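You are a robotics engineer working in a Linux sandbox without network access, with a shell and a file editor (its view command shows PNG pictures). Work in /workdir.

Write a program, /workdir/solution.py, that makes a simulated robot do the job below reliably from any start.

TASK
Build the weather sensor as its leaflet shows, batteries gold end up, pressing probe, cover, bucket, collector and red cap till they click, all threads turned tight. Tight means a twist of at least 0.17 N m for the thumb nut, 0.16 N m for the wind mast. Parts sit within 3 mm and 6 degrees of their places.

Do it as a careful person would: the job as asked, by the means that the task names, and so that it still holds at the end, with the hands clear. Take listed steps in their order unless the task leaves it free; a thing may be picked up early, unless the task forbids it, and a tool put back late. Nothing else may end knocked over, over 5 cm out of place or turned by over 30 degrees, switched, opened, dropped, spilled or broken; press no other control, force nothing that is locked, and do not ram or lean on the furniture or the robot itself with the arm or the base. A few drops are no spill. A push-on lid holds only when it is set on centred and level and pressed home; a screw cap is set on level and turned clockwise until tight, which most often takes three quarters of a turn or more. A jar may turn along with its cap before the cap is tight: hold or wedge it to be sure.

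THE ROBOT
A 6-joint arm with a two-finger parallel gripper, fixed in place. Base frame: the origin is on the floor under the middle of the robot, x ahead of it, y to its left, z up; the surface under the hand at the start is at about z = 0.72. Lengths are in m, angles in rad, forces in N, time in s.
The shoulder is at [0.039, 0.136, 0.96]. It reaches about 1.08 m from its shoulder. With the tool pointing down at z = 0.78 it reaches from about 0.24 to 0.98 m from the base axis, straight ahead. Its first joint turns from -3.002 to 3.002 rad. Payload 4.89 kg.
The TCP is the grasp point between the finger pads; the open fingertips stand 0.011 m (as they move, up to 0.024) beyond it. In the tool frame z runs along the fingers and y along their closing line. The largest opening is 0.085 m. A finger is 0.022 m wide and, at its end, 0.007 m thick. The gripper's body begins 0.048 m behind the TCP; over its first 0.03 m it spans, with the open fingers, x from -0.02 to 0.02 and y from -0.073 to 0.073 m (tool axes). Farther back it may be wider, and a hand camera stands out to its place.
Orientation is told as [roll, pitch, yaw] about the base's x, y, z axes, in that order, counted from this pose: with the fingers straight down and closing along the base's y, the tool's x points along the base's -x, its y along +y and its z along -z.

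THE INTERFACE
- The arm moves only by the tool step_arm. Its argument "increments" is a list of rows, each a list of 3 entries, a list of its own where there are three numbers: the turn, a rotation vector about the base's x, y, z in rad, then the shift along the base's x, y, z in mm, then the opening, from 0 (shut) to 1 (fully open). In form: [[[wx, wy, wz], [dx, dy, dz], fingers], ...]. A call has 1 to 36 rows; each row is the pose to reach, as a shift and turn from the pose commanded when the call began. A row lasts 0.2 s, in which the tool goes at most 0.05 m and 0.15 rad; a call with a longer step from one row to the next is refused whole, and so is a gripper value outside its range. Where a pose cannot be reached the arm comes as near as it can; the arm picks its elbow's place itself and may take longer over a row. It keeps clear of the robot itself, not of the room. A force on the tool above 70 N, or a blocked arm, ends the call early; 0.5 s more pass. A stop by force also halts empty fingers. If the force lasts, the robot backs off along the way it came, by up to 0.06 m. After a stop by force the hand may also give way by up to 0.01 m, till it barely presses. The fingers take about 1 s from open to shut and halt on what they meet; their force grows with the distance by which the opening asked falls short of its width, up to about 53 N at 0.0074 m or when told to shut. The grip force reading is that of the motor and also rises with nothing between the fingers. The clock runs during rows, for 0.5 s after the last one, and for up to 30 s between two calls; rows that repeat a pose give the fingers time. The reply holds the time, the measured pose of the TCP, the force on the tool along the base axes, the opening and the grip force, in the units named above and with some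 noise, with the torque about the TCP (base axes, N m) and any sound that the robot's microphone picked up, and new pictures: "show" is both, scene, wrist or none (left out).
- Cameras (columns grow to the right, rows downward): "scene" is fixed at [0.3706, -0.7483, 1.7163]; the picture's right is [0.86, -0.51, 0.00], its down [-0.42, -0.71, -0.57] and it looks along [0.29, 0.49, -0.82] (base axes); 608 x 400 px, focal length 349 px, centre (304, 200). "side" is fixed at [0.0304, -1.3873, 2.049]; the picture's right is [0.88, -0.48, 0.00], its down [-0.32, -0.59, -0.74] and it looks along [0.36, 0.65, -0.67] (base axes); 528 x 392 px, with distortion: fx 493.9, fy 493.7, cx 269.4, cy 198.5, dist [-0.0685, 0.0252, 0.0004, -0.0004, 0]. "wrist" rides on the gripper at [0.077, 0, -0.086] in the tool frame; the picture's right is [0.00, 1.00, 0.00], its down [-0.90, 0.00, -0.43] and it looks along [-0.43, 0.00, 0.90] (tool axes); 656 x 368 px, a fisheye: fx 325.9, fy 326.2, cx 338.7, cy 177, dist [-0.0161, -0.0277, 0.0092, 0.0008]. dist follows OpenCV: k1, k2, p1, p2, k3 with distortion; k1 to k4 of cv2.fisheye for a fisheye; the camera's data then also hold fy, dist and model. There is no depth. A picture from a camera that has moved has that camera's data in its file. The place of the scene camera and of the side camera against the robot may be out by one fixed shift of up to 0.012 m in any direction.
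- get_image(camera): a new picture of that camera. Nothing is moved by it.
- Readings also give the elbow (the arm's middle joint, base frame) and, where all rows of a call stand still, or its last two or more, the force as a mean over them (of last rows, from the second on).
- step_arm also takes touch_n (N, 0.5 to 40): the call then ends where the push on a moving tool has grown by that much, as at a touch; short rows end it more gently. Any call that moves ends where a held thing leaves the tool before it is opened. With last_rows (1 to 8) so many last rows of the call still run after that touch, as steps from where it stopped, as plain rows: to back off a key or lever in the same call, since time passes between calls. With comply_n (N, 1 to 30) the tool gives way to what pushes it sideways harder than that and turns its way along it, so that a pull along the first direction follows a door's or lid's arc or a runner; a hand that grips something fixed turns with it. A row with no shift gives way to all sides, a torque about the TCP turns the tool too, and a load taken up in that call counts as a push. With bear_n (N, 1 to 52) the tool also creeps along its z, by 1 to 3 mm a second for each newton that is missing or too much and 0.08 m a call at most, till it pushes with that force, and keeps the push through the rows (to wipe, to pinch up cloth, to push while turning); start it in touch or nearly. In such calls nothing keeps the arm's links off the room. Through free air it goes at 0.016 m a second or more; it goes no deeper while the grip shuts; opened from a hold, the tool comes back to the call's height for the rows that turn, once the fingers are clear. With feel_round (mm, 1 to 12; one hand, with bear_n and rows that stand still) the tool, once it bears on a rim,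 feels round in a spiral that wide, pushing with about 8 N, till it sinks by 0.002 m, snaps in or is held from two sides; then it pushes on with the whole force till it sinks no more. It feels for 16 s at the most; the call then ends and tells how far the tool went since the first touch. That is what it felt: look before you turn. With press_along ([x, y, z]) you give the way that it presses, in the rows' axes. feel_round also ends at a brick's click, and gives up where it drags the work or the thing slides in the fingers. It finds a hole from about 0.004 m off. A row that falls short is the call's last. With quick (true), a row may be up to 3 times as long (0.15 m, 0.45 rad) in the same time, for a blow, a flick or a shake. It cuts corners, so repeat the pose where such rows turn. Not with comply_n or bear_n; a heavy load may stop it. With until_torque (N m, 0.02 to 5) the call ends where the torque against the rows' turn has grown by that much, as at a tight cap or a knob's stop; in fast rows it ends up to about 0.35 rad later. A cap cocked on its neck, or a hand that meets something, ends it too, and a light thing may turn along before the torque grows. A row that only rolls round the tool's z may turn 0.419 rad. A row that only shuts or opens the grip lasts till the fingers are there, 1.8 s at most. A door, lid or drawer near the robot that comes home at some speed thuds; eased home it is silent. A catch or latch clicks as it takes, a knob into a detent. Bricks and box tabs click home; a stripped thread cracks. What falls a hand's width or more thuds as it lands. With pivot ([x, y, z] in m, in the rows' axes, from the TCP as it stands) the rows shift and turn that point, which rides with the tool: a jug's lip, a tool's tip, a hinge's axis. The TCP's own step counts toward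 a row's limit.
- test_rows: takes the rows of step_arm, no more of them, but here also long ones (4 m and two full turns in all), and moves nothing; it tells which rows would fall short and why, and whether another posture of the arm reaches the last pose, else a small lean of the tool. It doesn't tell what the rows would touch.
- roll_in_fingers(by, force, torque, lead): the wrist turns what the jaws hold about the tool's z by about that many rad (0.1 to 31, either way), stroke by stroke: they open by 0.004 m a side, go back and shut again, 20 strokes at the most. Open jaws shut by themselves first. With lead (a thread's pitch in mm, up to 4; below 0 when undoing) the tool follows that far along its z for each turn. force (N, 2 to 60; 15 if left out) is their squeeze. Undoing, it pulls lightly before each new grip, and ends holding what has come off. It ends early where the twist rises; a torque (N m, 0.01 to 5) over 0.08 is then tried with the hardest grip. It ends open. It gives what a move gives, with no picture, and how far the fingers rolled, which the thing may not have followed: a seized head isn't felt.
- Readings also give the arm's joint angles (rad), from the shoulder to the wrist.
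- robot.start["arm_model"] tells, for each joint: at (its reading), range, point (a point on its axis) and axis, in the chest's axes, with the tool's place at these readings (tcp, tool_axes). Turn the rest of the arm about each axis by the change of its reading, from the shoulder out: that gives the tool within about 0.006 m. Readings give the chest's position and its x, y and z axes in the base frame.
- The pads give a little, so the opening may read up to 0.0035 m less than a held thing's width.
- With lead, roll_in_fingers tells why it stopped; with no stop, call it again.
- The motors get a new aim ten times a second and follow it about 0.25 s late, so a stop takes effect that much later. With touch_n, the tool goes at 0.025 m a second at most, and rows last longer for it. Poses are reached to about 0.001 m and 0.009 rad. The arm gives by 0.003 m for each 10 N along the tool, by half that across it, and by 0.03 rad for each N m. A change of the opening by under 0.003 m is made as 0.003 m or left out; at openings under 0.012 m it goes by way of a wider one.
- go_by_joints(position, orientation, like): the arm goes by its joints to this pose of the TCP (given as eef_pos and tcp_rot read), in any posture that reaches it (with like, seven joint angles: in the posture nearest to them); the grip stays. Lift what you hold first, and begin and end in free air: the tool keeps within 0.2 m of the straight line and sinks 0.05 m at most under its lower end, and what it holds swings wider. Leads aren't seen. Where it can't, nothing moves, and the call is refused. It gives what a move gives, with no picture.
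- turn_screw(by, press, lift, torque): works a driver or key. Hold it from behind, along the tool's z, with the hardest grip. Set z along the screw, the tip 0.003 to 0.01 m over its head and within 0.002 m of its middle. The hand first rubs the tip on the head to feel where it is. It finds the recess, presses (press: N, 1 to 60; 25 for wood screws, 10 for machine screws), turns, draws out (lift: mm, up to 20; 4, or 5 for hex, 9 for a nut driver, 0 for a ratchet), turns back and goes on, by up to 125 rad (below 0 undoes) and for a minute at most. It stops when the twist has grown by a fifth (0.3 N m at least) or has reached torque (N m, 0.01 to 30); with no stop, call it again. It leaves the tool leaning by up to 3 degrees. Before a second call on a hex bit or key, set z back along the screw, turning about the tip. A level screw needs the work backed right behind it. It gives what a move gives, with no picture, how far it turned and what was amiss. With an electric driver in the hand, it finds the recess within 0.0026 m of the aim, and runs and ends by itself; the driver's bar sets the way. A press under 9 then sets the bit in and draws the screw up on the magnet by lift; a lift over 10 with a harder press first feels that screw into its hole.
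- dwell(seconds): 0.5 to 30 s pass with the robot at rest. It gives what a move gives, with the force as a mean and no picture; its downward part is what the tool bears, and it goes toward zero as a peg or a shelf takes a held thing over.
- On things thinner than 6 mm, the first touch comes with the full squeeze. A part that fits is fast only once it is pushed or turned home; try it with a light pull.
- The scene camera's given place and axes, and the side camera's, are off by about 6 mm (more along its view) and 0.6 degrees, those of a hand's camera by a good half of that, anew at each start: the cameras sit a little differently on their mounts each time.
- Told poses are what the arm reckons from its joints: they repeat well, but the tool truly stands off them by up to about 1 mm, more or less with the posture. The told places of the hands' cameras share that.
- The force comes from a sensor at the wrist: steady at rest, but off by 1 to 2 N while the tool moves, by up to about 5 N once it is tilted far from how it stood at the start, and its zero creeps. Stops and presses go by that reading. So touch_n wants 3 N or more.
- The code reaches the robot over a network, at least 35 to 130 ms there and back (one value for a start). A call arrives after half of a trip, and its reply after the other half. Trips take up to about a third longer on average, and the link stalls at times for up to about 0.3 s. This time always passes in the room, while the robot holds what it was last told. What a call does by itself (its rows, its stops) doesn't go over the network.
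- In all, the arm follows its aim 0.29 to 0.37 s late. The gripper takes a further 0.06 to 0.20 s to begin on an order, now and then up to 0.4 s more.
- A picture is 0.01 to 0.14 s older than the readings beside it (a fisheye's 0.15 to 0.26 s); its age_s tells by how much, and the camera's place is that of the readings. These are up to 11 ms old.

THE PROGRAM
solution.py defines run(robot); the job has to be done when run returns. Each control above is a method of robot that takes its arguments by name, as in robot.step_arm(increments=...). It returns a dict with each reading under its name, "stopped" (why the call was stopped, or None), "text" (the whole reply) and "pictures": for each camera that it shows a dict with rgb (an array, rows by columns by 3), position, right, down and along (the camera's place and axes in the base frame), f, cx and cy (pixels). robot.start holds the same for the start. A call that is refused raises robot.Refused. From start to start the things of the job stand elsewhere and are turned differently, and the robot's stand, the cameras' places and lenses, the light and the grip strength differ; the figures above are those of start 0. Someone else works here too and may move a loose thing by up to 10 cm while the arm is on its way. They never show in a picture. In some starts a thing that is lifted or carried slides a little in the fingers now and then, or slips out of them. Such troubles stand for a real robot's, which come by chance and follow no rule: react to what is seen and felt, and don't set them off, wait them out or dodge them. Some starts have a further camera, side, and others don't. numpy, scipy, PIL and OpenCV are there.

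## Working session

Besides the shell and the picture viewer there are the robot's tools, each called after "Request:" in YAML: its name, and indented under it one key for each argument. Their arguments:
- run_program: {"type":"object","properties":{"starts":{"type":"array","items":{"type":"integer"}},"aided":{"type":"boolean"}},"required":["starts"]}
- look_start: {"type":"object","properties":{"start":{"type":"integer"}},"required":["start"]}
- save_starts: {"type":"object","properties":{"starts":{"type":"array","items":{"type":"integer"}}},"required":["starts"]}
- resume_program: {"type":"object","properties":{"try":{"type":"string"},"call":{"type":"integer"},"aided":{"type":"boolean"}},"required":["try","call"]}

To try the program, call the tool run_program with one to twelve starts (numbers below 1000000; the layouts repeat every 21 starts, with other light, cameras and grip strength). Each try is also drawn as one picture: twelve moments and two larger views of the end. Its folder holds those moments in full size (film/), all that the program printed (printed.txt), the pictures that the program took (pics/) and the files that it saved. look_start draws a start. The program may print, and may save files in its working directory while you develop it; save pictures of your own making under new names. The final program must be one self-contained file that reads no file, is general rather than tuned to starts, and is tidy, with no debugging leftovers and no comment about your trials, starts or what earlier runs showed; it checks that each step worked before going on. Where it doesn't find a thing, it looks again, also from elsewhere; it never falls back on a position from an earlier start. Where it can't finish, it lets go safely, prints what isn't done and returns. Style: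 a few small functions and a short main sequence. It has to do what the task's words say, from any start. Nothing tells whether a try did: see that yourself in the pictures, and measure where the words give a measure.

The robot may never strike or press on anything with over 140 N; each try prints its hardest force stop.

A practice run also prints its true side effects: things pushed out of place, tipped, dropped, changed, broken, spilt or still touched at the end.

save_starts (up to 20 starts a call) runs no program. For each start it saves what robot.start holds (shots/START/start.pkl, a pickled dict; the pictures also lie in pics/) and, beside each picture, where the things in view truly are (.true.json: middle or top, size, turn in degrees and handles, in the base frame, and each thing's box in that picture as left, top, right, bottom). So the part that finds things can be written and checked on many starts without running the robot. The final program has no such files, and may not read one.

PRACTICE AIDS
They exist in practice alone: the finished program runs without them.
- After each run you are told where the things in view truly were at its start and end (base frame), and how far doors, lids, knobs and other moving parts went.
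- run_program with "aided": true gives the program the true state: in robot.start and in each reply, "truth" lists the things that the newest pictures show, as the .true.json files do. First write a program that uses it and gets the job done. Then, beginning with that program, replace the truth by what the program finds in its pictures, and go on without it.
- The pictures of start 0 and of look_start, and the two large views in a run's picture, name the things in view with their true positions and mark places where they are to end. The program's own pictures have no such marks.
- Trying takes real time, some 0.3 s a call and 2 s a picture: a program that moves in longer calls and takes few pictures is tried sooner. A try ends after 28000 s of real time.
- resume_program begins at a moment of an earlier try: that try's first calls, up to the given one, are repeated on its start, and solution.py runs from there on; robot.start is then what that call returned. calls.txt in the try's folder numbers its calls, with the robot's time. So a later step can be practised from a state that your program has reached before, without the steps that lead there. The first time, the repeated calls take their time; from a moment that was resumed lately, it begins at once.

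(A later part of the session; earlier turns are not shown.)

```bash
cd /workdir; cat src/f_plan.py
```

```text
# ---------------------------------------------------------------- planning moves and grasps

class Hold(NamedTuple):
    """A place to pinch an upright part (mm), and the ways (degrees) that the jaws may face there."""
    height: float
    width: float
    yaws: tuple = tuple(range(0, 360, 15))
    out: float = 0.0
    mounts: bool = True


class Grasp(NamedTuple):
    tool: np.ndarray
    hold: Hold
    yaw: int
    opening: float = 0.0


ACROSS, LENGTHWISE = (0, 180), (90, 270)
HOLDS = {
    'probe': [Hold(27, 15.9)], 'plate': [Hold(9, 56.2, ACROSS)], 'roof': [Hold(9, 56.2, ACROSS)],
    'nut': [Hold(11, 25)], 'battery': [Hold(42, 14)],
    'cover': [Hold(40, 73.4, LENGTHWISE), Hold(40, 33.6, ACROSS, mounts=False),
              Hold(22, 73.4, LENGTHWISE, mounts=False), Hold(22, 33.6, ACROSS, mounts=False)],
    'bucket': [Hold(20, 22, ACROSS), Hold(15, 52, LENGTHWISE, mounts=False)],
    'collector': [Hold(height, 4, out=out, mounts=height > 40) for height in (80, 1) for out in both(41)],
    'guard': [Hold(20, 14), Hold(1, 77.6, mounts=False)],
    'mast': [Hold(149, 11.8), Hold(70, 22, mounts=False)],
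    'vane': [Hold(20, 21.8, ACROSS), Hold(25, 21.8, LENGTHWISE, mounts=False)],
    'rotor': [Hold(37, 21.2), Hold(3, 21.2, mounts=False)], 'cap': [Hold(11, 17.6)],
}
STAND = thing('stand')
LEANS = (0, -15, 15, -30, 30, -40, 40, -45, 45, -52, 52, -58, 58)


class Cell:
    """The arm, the loose things, the bracket with its mounted parts, and the held part (in the tool frame)."""

    def __init__(self, robot):
        self.arm = Arm(robot)
        View.mount = inverse(self.arm.pose) @ camera_pose(robot.start['pictures']['wrist'])
        self.level, self.edge, self.rounds = 0.72, None, 0
        self.loose, self.built, self.barred = [], [], []
        self.held = self.grasp = self.source = None

    @property
    def things(self):
        return [STAND, *self.built, *self.loose]

    @property
    def bracket(self):
        return self.built[0]

    def others(self, body):
        return [other for other in self.things if other is not body]

    def replace(self, old, *new):
        self.loose = [body for body in self.loose if body is not old] + list(new)

    def move_bracket(self, pose):
        change = pose @ inverse(self.bracket.pose)
        self.built = [body.at(change @ body.pose) for body in self.built]

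    def is_on_table(self, body):
        return depth_within(self.edge, body.points[:, :2]).min() > 0.01


def robot_at(joints, width):
    """The fingers, and the rest of the robot."""
    *links, tool = frames(joints)
    rest = [Body('arm', pieces, pose) for pieces, pose in zip(LINKS, links)]
    return [hand(tool, width, FINGERS)], [hand(tool, width, BEHIND_FINGERS), *rest]


def room_at(cell, tool, width, obstacles, part=None):
    """The room that the robot has at a pose where the fingers may touch the table and a part."""
    joints = joints_for(tool, 0.05)
    if joints is None or any((length(gap(tool, pose).reshape(2, 3)) < (0.012, 0.2)).all() for pose in cell.barred):
        return -1.0
    fingers, rest = robot_at(joints, width)
    solid = [*obstacles, table_at(cell.level)] + ([part] if part else [])
    return min(clearance(fingers, obstacles), clearance(rest, solid))


def route(cell, goal):
    """Tool poses, a row apart, that lead to the goal through free air."""
    obstacles = [*cell.things, table_at(cell.level)]
    widths = np.linspace(cell.arm.width, cell.arm.width if cell.held else cell.arm.asked, 3)

    @cache
    def room(joints):
        fingers, rest = robot_at(joints, widths[0])
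        tool = fingers[0].pose
        riding = [cell.held.at(tool @ cell.held.pose)] if cell.held else [hand(tool, width) for width in widths[1:]]
        return clearance(fingers + rest + riding, obstacles, 0.025)

    @cache
    def is_free(start, end, share):
        least = min(room(start), room(end))
        needed = min(share * least, least - MM)
        way = np.linspace(start, end, 3 * len(sweep(start, end)) + 1)[1:-1]
        return all(room(tuple(joints)) >= needed for joints in way)

    def exits(joints):
        tool = frames(joints)[3]
        inward = unit((SHOULDER - tool[:3, 3]) * (1, 1, 0))
        ways = [joints_for(shift(up * Z + back * inward) @ tool) for up, back in
                ((0.04, 0), (0.1, 0), (0.06, 0.06), (0.16, 0.03), (0.1, -0.08), (0.16, 0.14), (0.27, 0.1), (0.3, 0.25))]
        ways += [(joints[0], 0, 1.5, 1.5, np.pi / 2, joints[5])]
        ways += [np.r_[0.8 * way[0], way[1:]] for way in ways[:5] if way is not None and abs(way[0]) > 1.4]
        return [tuple(way) for way in [joints, *ways] if way is not None and room(tuple(way)) > 0.018]

    def span(way):
        return sum(abs(np.diff(way, axis=0) * (5, 4, 3, 2, 2, 1)).max(1) + 0.01 * length(np.diff(way, axis=0)))

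    start, end = joints_for(cell.arm.aim), tuple(joints_for(goal))
    start = tuple(cell.arm.joints if start is None else start)
    ways = sorted(((start, a, b, end) for a in exits(start) for b in exits(end)), key=span)
    for share, way in product((0.85, 0.4), ways):
        legs = [(a, b) for a, b in zip(way, way[1:]) if a != b]
        if all(is_free(a, b, share) for a, b in legs):
            return [frames(joints)[3] for a, b in legs for joints in sweep(a, b) + [b]]
    raise Trouble('no free way for the arm')


def track(cell, start, end, radius):
    """Corners of a line over the table that keeps a load off other things and off the edge where it can."""
    heights = np.zeros(GRID.shape[:2], np.float32)
    for corners in (corners for body in cell.built + cell.loose for corners in body.corners):
        heights = np.maximum(heights, covered([corners]) * float(corners[:, 2].max() - cell.level))
    heights = cv2.dilate(heights, cv2.getStructuringElement(cv2.MORPH_ELLIPSE, (2 * int(radius / CELL) + 7,) * 2))
    inset = CELL * cv2.distanceTransform(np.uint8(covered([cell.edge])), cv2.DIST_L2, 3)
    handy = abs(length(GRID - SHOULDER[:2]) - 0.6) < 0.26
    risk = 1 + 3 * (heights > 0) + 60 * heights + 12 * np.clip(1 - inset / 0.09, 0, 1) + 10 * ~handy
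    spots = np.vstack([start, end, GRID[::12, ::12][(handy & (inset > 0))[::12, ::12]]])
    legs, costs = spots - spots[:, None], 0
    for share in np.linspace(0.02, 0.98, 25):
        column, row = np.int32((spots[:, None] + share * legs - GRID[0, 0]) / CELL).transpose(2, 0, 1)
        costs += risk[row, column] * length(legs) / 25
    following, corners = dijkstra(costs + 0.03, indices=1, return_predecessors=True)[1], [0]
    while corners[-1] != 1:
        corners.append(following[corners[-1]])
    return spots[corners]


def low_route(cell, goal):
    """Tool poses that carry the held part to the goal as low as things allow, so that it cannot fall far."""
    arm, table = cell.arm, table_at(cell.level)

    def load(tool):
        return cell.held.at(tool @ cell.held.pose)

    def has_room(tool, margin):
        joints = joints_for(tool)
        return joints is not None and clearance([*sum(robot_at(joints, arm.width), []), load(tool)],
                                                [*cell.things, table]) >= margin

    def lowest(joints, spot):
        tool = frames(joints)[3]
        tool = laid(load(tool), spot, cell.level).pose @ inverse(cell.held.pose)
        return next((pose for height in np.arange(0.016, 0.4, 0.008) if has_room(pose := raised(tool, height), 0.015)),
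                    None)

    first, last = load(arm.aim), load(goal)
    corners = track(cell, first.middle[:2], last.middle[:2], length((first.points - first.middle)[:, :2]).max())
    walked = np.r_[0, np.cumsum(length(np.diff(corners, axis=0)))]
    count = max(int(walked[-1] / 0.012), 2 * len(sweep(arm.joints, joints_for(goal)))) + 2
    spots = np.transpose([np.interp(np.linspace(0, walked[-1], count), walked, axis) for axis in corners.T])
    poses = [arm.aim, *map(lowest, np.linspace(arm.joints, joints_for(goal), count)[1:-1], spots[1:-1]), goal]
    if any(pose is None for pose in poses):
        return None
    needed, apart = np.array([pose[2, 3] for pose in poses]), abs(np.arange(count) - np.arange(count)[:, None])
    heights = np.max(needed - 0.03 * np.maximum(apart - 1, 0), axis=1)
    poses = [raised(pose, height - pose[2, 3]) for pose, height in zip(poses, heights)]
    poses = paced([arm.aim, *poses, goal], 0.025)
    return poses if all(has_room(pose, 4 * MM) for pose in poses[1:]) else None


@cache
def stable_ups(kind):
    """The directions, in a part's own axes, that point up when it rests."""
    return [Z] + [(turn(np.r_[rest, 0] * DEG) @ turn(spin * DEG * Z))[2, :3] for rest in RESTS.get(kind, [])
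                  for spin in range(0, 360, PERIODS.get(kind, 15) if rest != UPSIDE_DOWN else 360)]


def at_rest(cell, part):
    """A part as it would lie on the bare table."""
    up = max((part.pose[:3, :3] @ up for up in stable_ups(part.kind)), key=lambda up: up[2])
    return laid(part.at(plumb(up) @ part.pose), part.middle[:2], cell.level)


def is_flat(cell, part):
    return abs(at_rest(cell, part).points - part.points).max() < 3 * MM


def standoff(part, tool):
    """How far back the hand waits so that it is clear of the part and sees it."""
    return max(0.05, 0.04 - carry(inverse(tool), part.points)[:, 2].min())


def pinch_places(part):
    """Each hold and yaw that leaves the jaws fairly level, with its frame: y along the jaws, x level."""
    for hold in HOLDS[part.kind]:
        for yaw in hold.yaws:
            place = part.pose @ turn(yaw * DEG * Z) @ shift(0, hold.out * MM, hold.height * MM)
            x, y, z = place[:3, 1]
            if abs(z) < (0.5 if part.kind in PERIODS or abs(place[2, 2]) > 0.8 else 0.14):
                yield hold, yaw, shift(place[:3, 3]) @ turn(np.arctan2(-x, y) * Z) @ turn(np.arcsin(z) * X)


def pinches(cell, part, slant):
    """The grasps that are within reach and at most slant degrees off the part's axis."""
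    for (hold, yaw, frame), lean in product(pinch_places(part), LEANS):
        width = hold.width * MM
        tool = backed(frame @ turn(lean * DEG * Y) @ DOWN, tip(width) - 8 * MM)
        if angle_between(-tool[:3, 2], part.pose[:3, 2]) < (slant + 0.1) * DEG:
            lowest = min(hand(tool, opening, FINGERS).points[:, 2].min() for opening in (width, width + 0.02))
            tool = raised(tool, max(0, cell.level + 1.2 * MM - lowest))
            if joints_for(tool) is not None:
                yield Grasp(tool, hold, yaw)


def snug(grasp):
    """An opening that is just clear of the part."""
    return min((grasp.hold.width + 8) * MM, FULL_OPENING)


def awkwardness(grasp):
    joints = joints_for(grasp.tool)
    return 6 * angle_between(-grasp.tool[:3, 2], Z) + 0.25 * abs(joints[5]) + 5 * max(0, 0.4 - joints[2])


def grasps(cell, part, obstacles, slant=180):
    """The pinches for which the arm has room, the best first."""
    options = sorted(pinches(cell, part, slant), key=awkwardness)
    fits = [(20, 5 * MM, 0), (8, 1.5 * MM, 0)] + [(8, 0.5 * MM, 4 * MM)] * (not is_flat(cell, part))
    for (slack, margin, shallow), grasp in product(fits, options):
        tool, opening = backed(grasp.tool, shallow), min((grasp.hold.width + slack) * MM, FULL_OPENING)
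        if clearance([hand(tool, snug(grasp), FINGERS)], [part]) > -3.5 * MM and all(
                room_at(cell, backed(tool, back), opening, obstacles, part) > margin
                for back in np.linspace(0, standoff(part, tool), 3)):
            yield grasp._replace(tool=tool, opening=opening)


def mounting_ways(cell, seated):
    """The grasps from straight above that leave the most room and a free view with a part on its seat."""
    def merit(grasp):
        room = room_at(cell, raised(grasp.tool, 3 * MM), snug(grasp), cell.things)
        camera = (grasp.tool @ View.mount)[:3, 3]
        sight = Body('sight', [Piece('air', camera / MM, seated.points / MM)], shift(0.03 * Z))
        return min(room, 10 * MM) - 2 * MM * awkwardness(grasp) - 6 * MM * (clearance([sight], cell.built) < 0)

    ways = [(merit(grasp), grasp) for grasp in pinches(cell, seated, 5) if grasp.hold.mounts]
    ways.sort(key=lambda way: -way[0])
    return [grasp for score, grasp in ways if score > ways[0][0] - 2 * MM]


def mounting_grasps(cell, part, obstacles, ways):
    """The grasps on a part that suit one of the mounting ways, and the part's turn on its seat then."""
    for grasp, way in ((grasp, way) for grasp in grasps(cell, part, obstacles, 8) for way in ways):
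        if way.hold == grasp.hold and (way.yaw - grasp.yaw) % PERIODS.get(part.kind, 15) == 0:
            yield grasp, turn((way.yaw - grasp.yaw) * DEG * Z)


def roomy_spots(cell, part, obstacles):
    """Places on the table, well within reach, that have room around them and make for short ways."""
    spots = np.mgrid[0:1:0.02, -0.9:0.9:0.02].reshape(2, -1).T
    margins = np.min([depth_within(cell.edge, spots)]
                     + [-depth_within(body.points[:, :2], spots) for body in obstacles], axis=0)
    ways = length(spots - part.middle[:2]) + length(spots - cell.bracket.middle[:2])
    scores = (np.minimum(margins, 0.09) - 0.04 * ways
              - 0.5 * np.maximum(abs(length(spots - SHOULDER[:2]) - 0.62) - 0.18, 0))
    scores[margins < 0.035] = -np.inf
    for _ in range(16):
        if np.isfinite(scores.max()):
            spot = spots[np.argmax(scores)]
            scores[length(spots - spot) < 0.06] = -np.inf
            yield spot


def rests_from(part, grasp):
    """The part turned in the ways that it can be set down from a grasp.

    A part that cannot lie on its side is turned over by setting it on its edge, past the point of balance.
    """
    back, jaws = (part.pose[:3, :3].T @ grasp.tool[:3, axis] * sign for axis, sign in ((2, -1), (1, 1)))
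    ups = [up for up in stable_ups(part.kind) if angle_between(up, back) < 59 * DEG and abs(up @ jaws) < 0.13]
    if not any(up[2] > -0.5 for up in ups) and angle_between(Z, back) < 130 * DEG:
        ups += [carry(turn(unit(np.cross(back, Z)) * lean * DEG), back) for lean in (62, 57, 52)]
    return [part.at(plumb(part.pose[:3, :3] @ up) @ part.pose) for up in ups]


def set_downs(cell, attitude, relative, grasp, obstacles, spots):
    """A part as it could be set down at the spots by a tool that is posed relative to it."""
    start = joints_for(grasp.tool)
    turned = [attitude.at(turn(yaw * DEG * Z) @ attitude.pose) for yaw in range(0, 360, 20)]
    for spot in spots:
        options = [laid(body, spot, cell.level) for body in turned]
        reached = [(placed, joints) for placed in options if (joints := joints_for(placed.pose @ relative)) is not None]
        for placed, _ in sorted(reached, key=lambda option: length(option[1] - start)):
            tool = placed.pose @ relative
            ways = (tool, raised(tool, 0.03), backed(tool, standoff(placed, tool)))
            if (clearance([placed], obstacles) > 0.015 and cell.is_on_table(placed)
                    and all(room_at(cell, way, grasp.opening, obstacles) > 6 * MM for way in ways)):
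                yield placed


def is_handy(cell, obstacles, ways, part):
    """Whether a part that rests like this can be mounted, or else be turned further towards upright."""
    tilt = angle_between(part.pose[:3, 2], Z) / DEG
    if tilt < 5:
        return any(mounting_grasps(cell, part, obstacles, ways))
    return tilt < 78 or any(grasps(cell, part, obstacles, 46 if tilt < 100 else 129))


def regrasp_plan(cell, part, suits):
    """A grasp, and a place that suits to set the part down, as upright as can be; or None."""
    def tilt_left(option):
        return round(angle_between(option[1].pose[:3, 2], Z) / (10 * DEG))

    obstacles = cell.others(part)
    spots = list(roomy_spots(cell, part, obstacles))
    options = [(grasp, attitude) for grasp in grasps(cell, part, obstacles) for attitude in rests_from(part, grasp)]
    for _, group in groupby(sorted(options, key=tilt_left), key=tilt_left):
        for grasp, attitude in islice(group, 8):
            relative = inverse(part.pose) @ grasp.tool
            for placed in islice(set_downs(cell, attitude, relative, grasp, obstacles, spots), 40):
                if suits(placed):
                    return grasp, placed
    return None


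def drag_plan(cell, part, obstacles):
    """A pose for the shut fingertips on top of a part, and a shift that brings the part into reach; or None."""
    top = np.r_[part.core.mean(0)[:2], part.core[1, 2]]
    tools = [fingertips_on(top, heading, lean) for lean in (30, 20, 36, 42, 50, 58, 10)
             for heading in sorted(range(-90, 91, 10), key=abs)]
    tools = [tool for tool in tools
             if all(room_at(cell, backed(tool, back), 0, obstacles, part) > 4 * MM for back in (0, 0.06))]
    if not tools:
        return None
    inward, tight = unit((SHOULDER - top) * (1, 1, 0)), min(clearance([part], obstacles), 4 * MM) - 0.5 * MM
    for distance, bearing in product((0.04, 0.07, 0.11, 0.16), sorted(range(-150, 181, 30), key=abs)):
        moves = [shift(share * distance * carry(turn(bearing * DEG * Z), inward)) for share in np.linspace(0.1, 1, 10)]
        end = part.at(moves[-1] @ part.pose)
        if (cell.is_on_table(end) and clearance([end], obstacles) > 0.01
                and all(clearance([part.at(move @ part.pose)], obstacles) > tight for move in moves)
                and all(any(grasps(cell, at_rest(cell, end.at(nudge(end.pose, np.r_[0, 0, 0, yaw * DEG * Z]))),
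                                   obstacles)) for yaw in (-10, 10))):
            for tool in tools:
                if all(room_at(cell, move @ tool, 0, obstacles) > 4 * MM for move in moves):
                    return tool, moves[-1]
    return None


def clearing_plan(cell, part):
    """Another part that bars the way to this one, with a grasp and a better place for it; or None."""
    def is_aside(placed):
        return clearance([placed], [part, other, *robot], 0.06) >= 0.06

    for other in sorted(cell.loose, key=lambda body: length(body.middle - part.middle)):
        if other is not part and other.kind in HOLDS:
            rest = [body for body in cell.others(part) if body is not other]
            if access := next(grasps(cell, part, rest), None) or drag_plan(cell, part, rest):
                robot = sum(robot_at(joints_for(access[0]), FULL_OPENING), [])
                if plan := regrasp_plan(cell, other, is_aside):
                    return other, *plan
    return None


def facing(target, distance, heading, lean):
    """The tool pointed at a target: heading degrees off the way from the robot, leaning that way."""
    bearing = np.arctan2(*(target - SHOULDER)[1::-1]) + heading * DEG
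    return backed(shift(target) @ turn(bearing * Z) @ turn(-lean * DEG * Y) @ DOWN, distance)


def fingertips_on(point, heading, lean):
    """The tool with the lower edge of its shut fingertips on a point."""
    return facing(point, tip(0), heading, lean) @ shift(-11 * MM * X)
```

```bash
cd /workdir; cat src/g_look.py src/h_handle.py
```

```text
# ---------------------------------------------------------------- looking around

OVERHEAD = 0.38
# Kinds that look alike are searched together, so that the better match wins at each place.
SEARCH_ORDER = [group.split('/') for group in
                'leaflet collector plate/roof mast cover rotor guard vane bucket probe nut cap battery block'.split()]


def run_through(cell, poses, **options):
    stop = cell.arm.follow(poses, **options)
    if stop:
        raise Trouble(stop)


def travel(cell, goal, width=None):
    """Goes to a pose through free air."""
    if width is not None:
        cell.arm.asked = width
    if joints_for(goal) is None:
        raise Trouble('a place is out of reach')
    run_through(cell, cell.held and low_route(cell, goal) or route(cell, goal))


def look(cell):
    cell.arm.follow([cell.arm.aim], show='wrist')
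    return View(cell.arm.reading, cell.arm.pose)


def tour(cell, stations):
    """Pictures from those tool poses that the open hand can get to."""
    for tool in stations:
        if room_at(cell, tool, FULL_OPENING, cell.things) > 0.015:
            with suppress(Trouble):
                travel(cell, tool, FULL_OPENING)
                yield look(cell)


def overview(cell):
    """Pictures of the whole table from high above, from other places each time."""
    skew, cell.rounds = 9 * np.sin(2.0 * cell.rounds), cell.rounds + 1
    arcs = ((0.43, 14, np.linspace(77, -77, 8)), (0.70, 0, np.linspace(-90, 90, 10)))
    centre = shift(*SHOULDER[:2], cell.level + OVERHEAD)
    return list(tour(cell, [centre @ turn((bearing + skew) * DEG * Z) @ shift(radius * X) @ turn(lean * DEG * Y) @ DOWN
                            for radius, lean, bearings in arcs for bearing in bearings]))


def find_bracket(cell, survey, mounting=0 * MOUNTING):
    """Finds the bracket, with all that is mounted on it."""
    model, mount = thing('bracket'), View.mount
    if cell.built:
        back = inverse(cell.bracket.pose)
        model = Body('bracket', [Piece(piece.colour, carry(back, corners) / MM) for body in cell.built
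                                 for piece, corners in zip(body.pieces, body.corners)], np.eye(4))
    matches = survey.matches([model], 1, []) + [survey.verify(model.at(old.pose), []) for old in cell.built[:1]]
    for _, lead in sorted(matches, key=merit_of, reverse=True):
        bracket, share = fit(lead, survey.views, [], mounting=mounting)
        if share + survey.agreement(bracket, []) > 1.15:
            cell.built = cell.built or [model]
            return cell.move_bracket(bracket.pose)
        View.mount = mount
    raise Trouble('the bracket is not to be seen')


def calibrate(cell, views):
    """Finds the bracket, and measures on it how the camera sits on the hand and how high the table is."""
    survey = Survey(views, cell.level)
    find_bracket(cell, survey, MOUNTING)
    cell.loose = [body for _, body in survey.matches([thing('leaflet')], 1, cell.built)[:1]]
    ends = carry(cell.bracket.pose, np.array([(-0.12, 0, 0.04), (0.12, 0, 0.04)]))
    sides = ((-100, 0), (0, 0), (0, 35), (90, 35), (100, 0))
    views = views + list(tour(cell, [facing(end, 0.17, heading * way, lean)
                                     for end, way in zip(ends, (1, -1)) for heading, lean in sides]))
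    bracket, _ = fit(cell.bracket, views, cell.loose, ON_TABLE + np.r_[3 * MM * Z, 0, 0, 0], mounting=MOUNTING)
    cell.move_bracket(bracket.pose)
    cell.level, cell.edge = bracket.pose[2, 3], survey.edge


def take_stock(cell, survey, kinds):
    """Finds the loose things of the given kinds. Clear matches come first, as they explain others away."""
    cell.loose, missing = [], list(kinds)
    for needed, group in product((SURE, LIKELY), SEARCH_ORDER):
        models, count = [thing(kind) for kind in group if kind in missing], sum(map(missing.count, group))
        for merit, body in survey.matches(models, count, cell.built + cell.loose) if count else ():
            if merit > needed and body.kind in missing:
                missing.remove(body.kind)
                cell.loose.append(body)


def close_views(cell, part):
    """Pictures of a part from up to four sides; of a lying part, two of them face its ends."""
    heading = (np.arctan2(*part.pose[1::-1, 2]) - np.arctan2(*(part.middle - SHOULDER)[1::-1])) / DEG
    heading *= abs(part.pose[2, 2]) < 0.8
    distance = 0.08 + 0.5 * np.ptp(part.points, axis=0).max()
    return [view for side in range(0, 360, 90) for view in islice(tour(cell, [
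        facing(part.middle, distance, heading + side + aside, lean)
        for lean, aside in product((30, 10, 45, -10, 58), (0, 30, -30, 55, -55))]), 1)]


def either_way(part):
    """The part, and the part with its two ends swapped if it can lie like that."""
    yield part
    lying = abs(part.pose[2, 2]) < 0.8 and part.kind not in END_MARKS
    if lying or UPSIDE_DOWN in RESTS.get(part.kind, []):
        axis, middle = Z if lying else part.pose[:3, 0], part.core.mean(0)
        swapped = part.at(shift(middle) @ turn(np.pi * axis) @ shift(-middle) @ part.pose)
        yield laid(swapped, swapped.middle[:2], part.points[:, 2].min())


def inspect(cell, part):
    """Looks closely at a part and settles how it lies; returns it."""
    views, others = close_views(cell, part), cell.others(part)
    survey = Survey(views, cell.level, cell.edge)

    def best_of(matches):
        return max(matches, key=lambda match: match[0] + end_mark(views, match[1], others))

    leads = [part] + [body for _, body in survey.matches([thing(part.kind)], 1, others, part.middle)[:1]]
    merit, seen = best_of(survey.verify(way, others) for lead in leads for way in either_way(lead))
    if merit < 0.7 or clearance([seen], others) < 8 * MM:
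        tilted_merit, tilted = survey.propped(thing(part.kind), (part if merit < LIKELY else seen).middle, others)
        if tilted_merit > max(merit + 0.2, 0.6):
            merit, seen = best_of(survey.settle(way, others, PROPPED) for way in either_way(tilted))
    if merit < LIKELY:
        raise Trouble(f'the {part.kind} is not where it was')
    cell.replace(part, seen)
    return seen


def seek(cell, kind, spots):
    """Looks closely for a missing part around one spot after the other, and once more where it shows."""
    for spot in spots:
        with suppress(Trouble):
            return inspect(cell, inspect(cell, laid(thing(kind), spot[:2], cell.level)))


# ---------------------------------------------------------------- handling parts

def is_holding(cell):
    return cell.held is not None and -4 * MM < cell.arm.width - cell.grasp.hold.width * MM < 3 * MM


def check_grip(cell):
    if not is_holding(cell):
        raise Trouble(f'the {cell.held.kind} is not properly in the fingers')


def measure_held(cell, view):
    """Measures how the part sits in the fingers now. It is taken to have slid only where that clearly shows."""
    check_grip(cell)
    part = cell.held.at(view.tool @ cell.held.pose)
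    kept, kept_share = fit(part, [view], cell.things, 0.1 * IN_FINGERS, view.tool, reaches=(2, 2))
    options = [(max(kept_share, 0.23), kept)]
    for sag, doubt in ((0, 0.12), (4, 0.32), (8, 0.32), (12, 0.32)):
        slid, share = fit(part.at(raised(part.pose, -sag * MM)), [view], cell.things, IN_FINGERS, view.tool)
        options.append((share - doubt, slid))
    _, part = max(options, key=merit_of)
    cell.held = part.at(inverse(view.tool) @ part.pose)
    return part


def approach(cell, part, tool, opening):
    """Goes near a part and looks at it once more; returns the part and the tool pose, both corrected."""
    travel(cell, backed(tool, standoff(part, tool)), opening)
    seen, share = fit(part, [look(cell)], cell.others(part))
    if share < 0.3:
        raise Trouble(f'the {part.kind} is not where it was')
    cell.replace(part, seen)
    return seen, seen.pose @ inverse(part.pose) @ tool


def close_in(cell, part, tool, near, far):
    """Feels for a part from near to far. If the tool falls short of its pose, that pose counts as barred."""
    arm = cell.arm
    arm.line(near, 0.02)
    stop = arm.line(far, 4 * MM, touch_n=5)
    if stop in HINDRANCES or gap(arm.pose, tool)[:3] @ unit(gap(near, far)[:3]) > 4 * MM:
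        cell.barred.append(tool)
        raise Trouble(f'the fingers cannot get at the {part.kind}')


def seize(cell, part, grasp):
    arm = cell.arm
    part, tool = approach(cell, part, grasp.tool, grasp.opening)
    close_in(cell, part, tool, backed(tool, 0.025), tool)
    arm.grip(0)
    cell.replace(part)
    view = look(cell)
    part, _ = fit(part, [view], cell.things, 0.15 * ON_TABLE, reaches=(6, 4, 2, 2))
    cell.held, cell.grasp, cell.source = part.at(inverse(view.tool) @ part.pose), grasp, None
    check_grip(cell)


def pick(cell, part, grasp):
    seize(cell, part, grasp)
    cell.source = cell.held.at(cell.arm.pose @ cell.held.pose)
    lifts = [backed(cell.arm.aim, 0.022)] + [raised(cell.arm.aim, height) for height in np.arange(0.02, 0.2, 0.02)]
    clear = (tool for tool in lifts if clearance([cell.held.at(tool @ cell.held.pose)], cell.things) > 0)
    run_through(cell, paced([cell.arm.aim, next(clear, lifts[0])], 0.012))


def release(cell, part, opening):
    """Lets go of a part that stands, and backs off."""
    arm = cell.arm
    arm.grip(opening)
    cell.held = None
    arm.line(backed(arm.aim, standoff(part, arm.aim)), 0.02)


def set_down(cell, placed):
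    arm = cell.arm
    travel(cell, raised(placed.pose, 0.018) @ inverse(cell.held.pose))
    measure_held(cell, look(cell))
    tool = placed.pose @ inverse(cell.held.pose)
    run_through(cell, paced([arm.aim, raised(tool, 8 * MM)], 0.01))
    arm.line(raised(tool, -4 * MM), 2 * MM, touch_n=3)
    check_grip(cell)
    release(cell, placed, cell.grasp.opening)
    cell.loose.append(placed)
    return placed


def relocate(cell, part, grasp, placed):
    """Moves a part to another place on the table; returns it as it is seen there."""
    pick(cell, part, grasp)
    return inspect(cell, set_down(cell, placed))


def drag(cell, part, tool, move):
    """Presses lightly on top of a part and slides it over the table."""
    arm = cell.arm
    part, tool = approach(cell, part, tool, 0.04)
    arm.grip(0)
    close_in(cell, part, tool, raised(tool, 8 * MM), raised(tool, -0.012))
    arm.follow([arm.aim] * 3 + paced([arm.aim, move @ arm.aim], 5 * MM), bear_n=9, press_along=[0, 0, -1])
    arm.note(arm.reading)
    moved = part.at(shift(gap(tool, arm.aim)[:3] * (1, 1, 0)) @ part.pose)
    cell.replace(part, moved)
    arm.line(backed(raised(arm.aim, 0.015), 0.05), 0.02)
    return moved


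def fetch(cell, seated):
    """Gets a part into the fingers so that it can be mounted; returns its turn on the seat."""
    ways = mounting_ways(cell, seated)
    parts = [body for body in cell.loose if body.kind == seated.kind]
    if not parts:
        raise Trouble(f'no {seated.kind} is to be seen')
    part = min(parts, key=lambda body: (clearance([body], cell.built) > 3 * MM,
                                        not any(mounting_grasps(cell, body, cell.others(body), ways)),
                                        length(body.middle - seated.middle)))
    if not part.upright:
        part = inspect(cell, part)
    for _ in range(8):
        for grasp, twist in mounting_grasps(cell, part, cell.others(part), ways):
            pick(cell, part, grasp)
            return twist
        if plan := regrasp_plan(cell, part, partial(is_handy, cell, cell.others(part), ways)):
            part = relocate(cell, part, *plan)
        elif plan := drag_plan(cell, part, cell.others(part)):
            part = inspect(cell, drag(cell, part, *plan))
        elif plan := clearing_plan(cell, part):
            relocate(cell, *plan)
        else:
            break
    raise Trouble(f'the {part.kind} cannot be taken')
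```

```bash
cd /workdir; cat src/i_build.py; ls runs | tail -20
```

```text
# ---------------------------------------------------------------- mounting

class Step(NamedTuple):
    """A part, its place on the bracket, and the height of what it goes over or into (mm)."""
    kind: str
    place: tuple
    mouth: float
    yaw: float = 0.0
    clicks: bool = False
    spins: bool = False  # It turns freely on its seat.
    feels: bool = False  # It catches so close to its seat that it always has to feel its way in.
    thread: tuple = ()   # The pitch in mm and the torque to reach in N m.
    proud: float = 1.0   # How high it may stand above its seat before it is fastened.
    drop: float = 0.0    # The height from which it is left to slide down by itself.

    @property
    def rise(self):
        return (self.mouth - self.place[2]) * MM

    def seat(self, cell):
        return cell.bracket.pose @ shift(np.array(self.place) * MM) @ turn(self.yaw * DEG * Z)


TRIES = 6
STEPS = [
    Step('probe', (-135, 0, 40), 49, clicks=True, feels=True, proud=6),
    Step('plate', (-135, 0, 40), 142, proud=5, drop=5),
    *[Step('plate', (-135, 0, z), 142) for z in (55, 70, 85, 100)],
    Step('roof', (-135, 0, 115), 142),
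    *[Step('nut', (x, 0, 129), 142, thread=(1.0, 0.25), proud=6) for x in (-169, -101)],
    *[Step('battery', (-35, y, 40), 66) for y in (0, -21, 21)],
    Step('cover', (-35, 0, 40), 90, yaw=90, clicks=True),
    Step('bucket', (135, 0, 40), 49, clicks=True),
    Step('collector', (135, 0, 40), 68, clicks=True),
    Step('guard', (135, 0, 107.4), 126),
    Step('mast', (37, 0, 40), 57, thread=(1.5, 0.22), proud=6),
    Step('vane', (37, 0, 171), 249, spins=True),
    Step('rotor', (37, 0, 197.8), 249, spins=True),
    Step('cap', (37, 0, 245.2), 249, clicks=True),
]


def line_up(cell, pose):
    """Brings the held part to a pose, more exactly than one move does."""
    arm = cell.arm
    run_through(cell, paced([arm.aim, pose @ inverse(cell.held.pose)], 0.01), touch_n=8)
    for _ in range(6):
        miss = gap(arm.pose @ cell.held.pose, pose)
        if length(miss[:2]) < 0.3 * MM and abs(miss[3:]).max() < 0.4 * DEG:
            return
        aim = nudge(arm.aim, miss * (0.6, 0.6, 0, 0.4, 0.4, 0.4))
        run_through(cell, [shift(2 * MM, 2 * MM, 2 * MM) @ aim, aim])


def look_on_seat(cell, step):
    """The best match, as (merit, body), for a part that is on its seat or caught above it."""
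    seat = step.seat(cell)
    survey = Survey(close_views(cell, thing(step.kind, seat)), cell.level, cell.edge)
    heights = np.arange(0, step.rise + 8 * MM, 9 * MM)
    yaws = range(0, PERIODS[step.kind], 30) if step.spins else [0]
    return max((survey.settle(thing(step.kind, raised(seat, height) @ turn(yaw * DEG * Z)), cell.things, CAUGHT)
                for height, yaw in product(heights, yaws)), key=merit_of)


def height_over(cell, seat):
    return (cell.arm.pose @ cell.held.pose)[2, 3] - seat[2, 3]


def slide_home(cell, step, seat):
    """Lowers the held part and feels for the way where it catches; tells whether it got to its seat."""
    arm = cell.arm
    home = (step.proud + 2) * MM
    for _ in range(3):
        depth = height_over(cell, seat) - (step.drop or -5) * MM
        arm.line(raised(arm.aim, -depth), 4 * MM, touch_n=5)
        check_grip(cell)
        caught = height_over(cell, seat)
        if caught > home or step.feels:
            arm.follow([arm.aim] * 3, bear_n=8, feel_round=3)
            arm.note(arm.reading)
        if height_over(cell, seat) <= home or height_over(cell, seat) > caught - 1.5 * MM:
            break
    return height_over(cell, seat) <= home


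def draw_out(cell, step):
    height = step.rise + 0.015 - height_over(cell, step.seat(cell))
    run_through(cell, paced([cell.arm.aim, raised(cell.arm.aim, height)], 0.01))


def insert(cell, step, twist):
    """Measures the held part and the bracket in one picture, and puts the part on its seat."""
    for _ in range(4):
        travel(cell, raised(step.seat(cell) @ twist, step.rise + 0.02) @ inverse(cell.held.pose))
        view = look(cell)
        part = measure_held(cell, view)
        bracket, share = fit(cell.bracket, [view], [*cell.others(cell.bracket), part], reaches=(5, 3, 2, 2))
        if share < 0.45:
            raise Trouble('the bracket is not where it was')
        cell.move_bracket(bracket.pose)
        seat = step.seat(cell) @ twist
        line_up(cell, raised(seat, step.rise + 3 * MM))
        if slide_home(cell, step, seat):
            return thing(step.kind, seat)
        draw_out(cell, step)
    raise Trouble(f'the {step.kind} does not go on')


def press(arm, *forces):
    """Presses harder and harder till a click is heard."""
    for force in forces:
        if not arm.clicked:
            arm.follow([arm.aim] * 8, bear_n=force)
            arm.note(arm.reading)


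def press_with_fingertips(cell, part):
    """Presses on the top of a part, with the fingers spread if it is one that is held by its rim."""
    arm, width = cell.arm, max(0, 2 * abs(cell.grasp.hold.out) - 7) * MM
    top = np.r_[part.pose[:2, 3], part.points[:, 2].max() + tip(width)]
    tool = shift(top) @ turn(np.arctan2(-arm.aim[0, 1], arm.aim[1, 1]) * Z) @ DOWN
    arm.line(raised(tool, 0.02), width=width)
    arm.grip(width)
    arm.line(raised(tool, -5 * MM), 4 * MM, touch_n=5)
    press(arm, 25, 40, 52)
    arm.line(raised(tool, 0.04), 0.02)


def tighten(cell, part, lead, torque):
    """Turns a part on its thread till it is tight."""
    arm = cell.arm
    for _ in range(6):
        text = arm.note(arm.robot.roll_in_fingers(by=31, force=15, torque=torque, lead=lead))
        arm.asked = arm.width
        if 'rose to the torque' in text:
            return
    raise Trouble(f'the {part.kind} does not get tight')


def confirm(cell, step, part):
    """Checks by eye that a part sits on its seat; where one picture leaves doubt, from several sides."""
    def sits(merit, seen):
        return merit > 0.4 and seen.pose[2, 3] < part.pose[2, 3] + 3.5 * MM

    seen, share = fit(part, [look(cell)], cell.things, CAUGHT, reaches=(6, 4, 2, 2))
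    if not sits(share, seen) and not sits(*look_on_seat(cell, step)):
        raise Trouble(f'the {step.kind} is not on its seat')


def fasten(cell, step, part):
    """Screws or presses home the part that the fingers hold on its seat, and lets go of it."""
    arm = cell.arm
    if step.thread:
        tighten(cell, part, *step.thread)
    elif step.clicks and not cell.grasp.hold.out:
        press(arm, 25, 40)
    release(cell, part, snug(cell.grasp))
    if step.clicks and not arm.clicked:
        press_with_fingertips(cell, part)
        if not arm.clicked:
            raise Trouble(f'the {step.kind} does not click')
    confirm(cell, step, part)


def resume(cell, step, part):
    """Finishes with a part that was left on its seat or above it."""
    seat = step.seat(cell)
    twist = turn(gap(seat, part.pose)[5] * Z * step.spins)
    seated = thing(step.kind, seat @ twist)
    if step.thread or step.clicks or part.pose[2, 3] > seat[2, 3] + 5 * MM:
        part = part.at(raised(seated.pose, part.pose[2, 3] - seat[2, 3]))
        grasp = mounting_ways(cell, part)[0]
        cell.loose.append(part)
        seize(cell, part, grasp._replace(opening=snug(grasp)))
        if not slide_home(cell, step, seat):
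            draw_out(cell, step)
            insert(cell, step, twist)
        fasten(cell, step, seated)
    return seated


def mount(cell, step):
    twist = fetch(cell, thing(step.kind, step.seat(cell)))
    cell.arm.clicked = False
    part = insert(cell, step, twist)
    fasten(cell, step, part)
    return part


def let_go(cell):
    """Frees the hand after a mishap. A part still held goes back to its place, or else straight down."""
    arm = cell.arm
    if is_holding(cell) and cell.source:
        with suppress(Trouble):
            set_down(cell, cell.source)
    if is_holding(cell):
        arm.line(raised(arm.aim, cell.level - arm.aim[2, 3]), 5 * MM, touch_n=4)
    if cell.held:
        arm.grip(snug(cell.grasp))
        cell.held = None
    away = backed(arm.aim, 0.05)
    arm.line(away if room_at(cell, away, arm.width, [STAND]) > 0.01 else raised(arm.aim, 0.04), 0.02)


def get_bearings(cell, steps):
    """Finds the bracket and the parts that are yet to be mounted. Those that have moved get a closer look."""
    views = overview(cell)
    if cell.edge is None:
        calibrate(cell, views)
        survey = Survey(views, cell.level, cell.edge)
    else:
        survey = Survey(views, cell.level, cell.edge)
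        find_bracket(cell, survey)
    before = cell.loose
    take_stock(cell, survey, ['leaflet', 'block', *[step.kind for step in steps]])
    for part in cell.loose if cell.rounds > 1 else ():
        if part.kind in HOLDS and not any(old.kind == part.kind and length(old.middle - part.middle) < 5 * MM
                                          for old in before):
            try:
                inspect(cell, part)
            except Trouble:
                cell.replace(part)
    return survey


def recover(cell, steps):
    """Looks for everything anew after a mishap, and does the first of the steps."""
    step, mishap = steps[0], cell.arm.aim[:3, 3]
    survey = get_bearings(cell, steps)
    if sum(body.kind == step.kind for body in cell.loose) < sum(other.kind == step.kind for other in steps):
        merit, part = look_on_seat(cell, step)
        if merit > 0.5:
            return resume(cell, step, part)
        hints = [body.middle for _, body in survey.matches([thing(step.kind)], 1, cell.things)[:2]]
        seek(cell, step.kind, [mishap, *hints, *carry(cell.bracket.pose, np.outer((-0.13, 0, 0.13), X))])
    return mount(cell, step)


def complete(cell, steps):
    """Does the first of the steps, and tries again if that goes wrong; returns the mounted part."""
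    cell.barred = []
    for attempt in range(TRIES):
        try:
            if not cell.built:
                get_bearings(cell, steps)
            return recover(cell, steps) if attempt else mount(cell, steps[0])
        except Exception as trouble:
            print(f'{steps[0].kind}: {trouble}')
            let_go(cell)
    raise Trouble('giving up')


def run(robot):
    cell, steps = Cell(robot), list(STEPS)
    home = raised(cell.arm.aim, cell.level + OVERHEAD - cell.arm.aim[2, 3])
    cell.arm.line(home)
    with suppress(Trouble):
        while steps:
            part = complete(cell, steps)
            cell.built.append(part)
            steps.pop(0)
    with suppress(Trouble):
        travel(cell, home, FULL_OPENING)
    if steps:
        print('Not done:', ', '.join(step.kind for step in steps))
021_start35
021_start39
021_start40
021_start41
022_start43
022_start44
022_start46
022_start47
022_start49
022_start50
022_start55
022_start61
023_start43
023_start44
023_start46
023_start47
023_start49
023_start50
023_start55
023_start61
```

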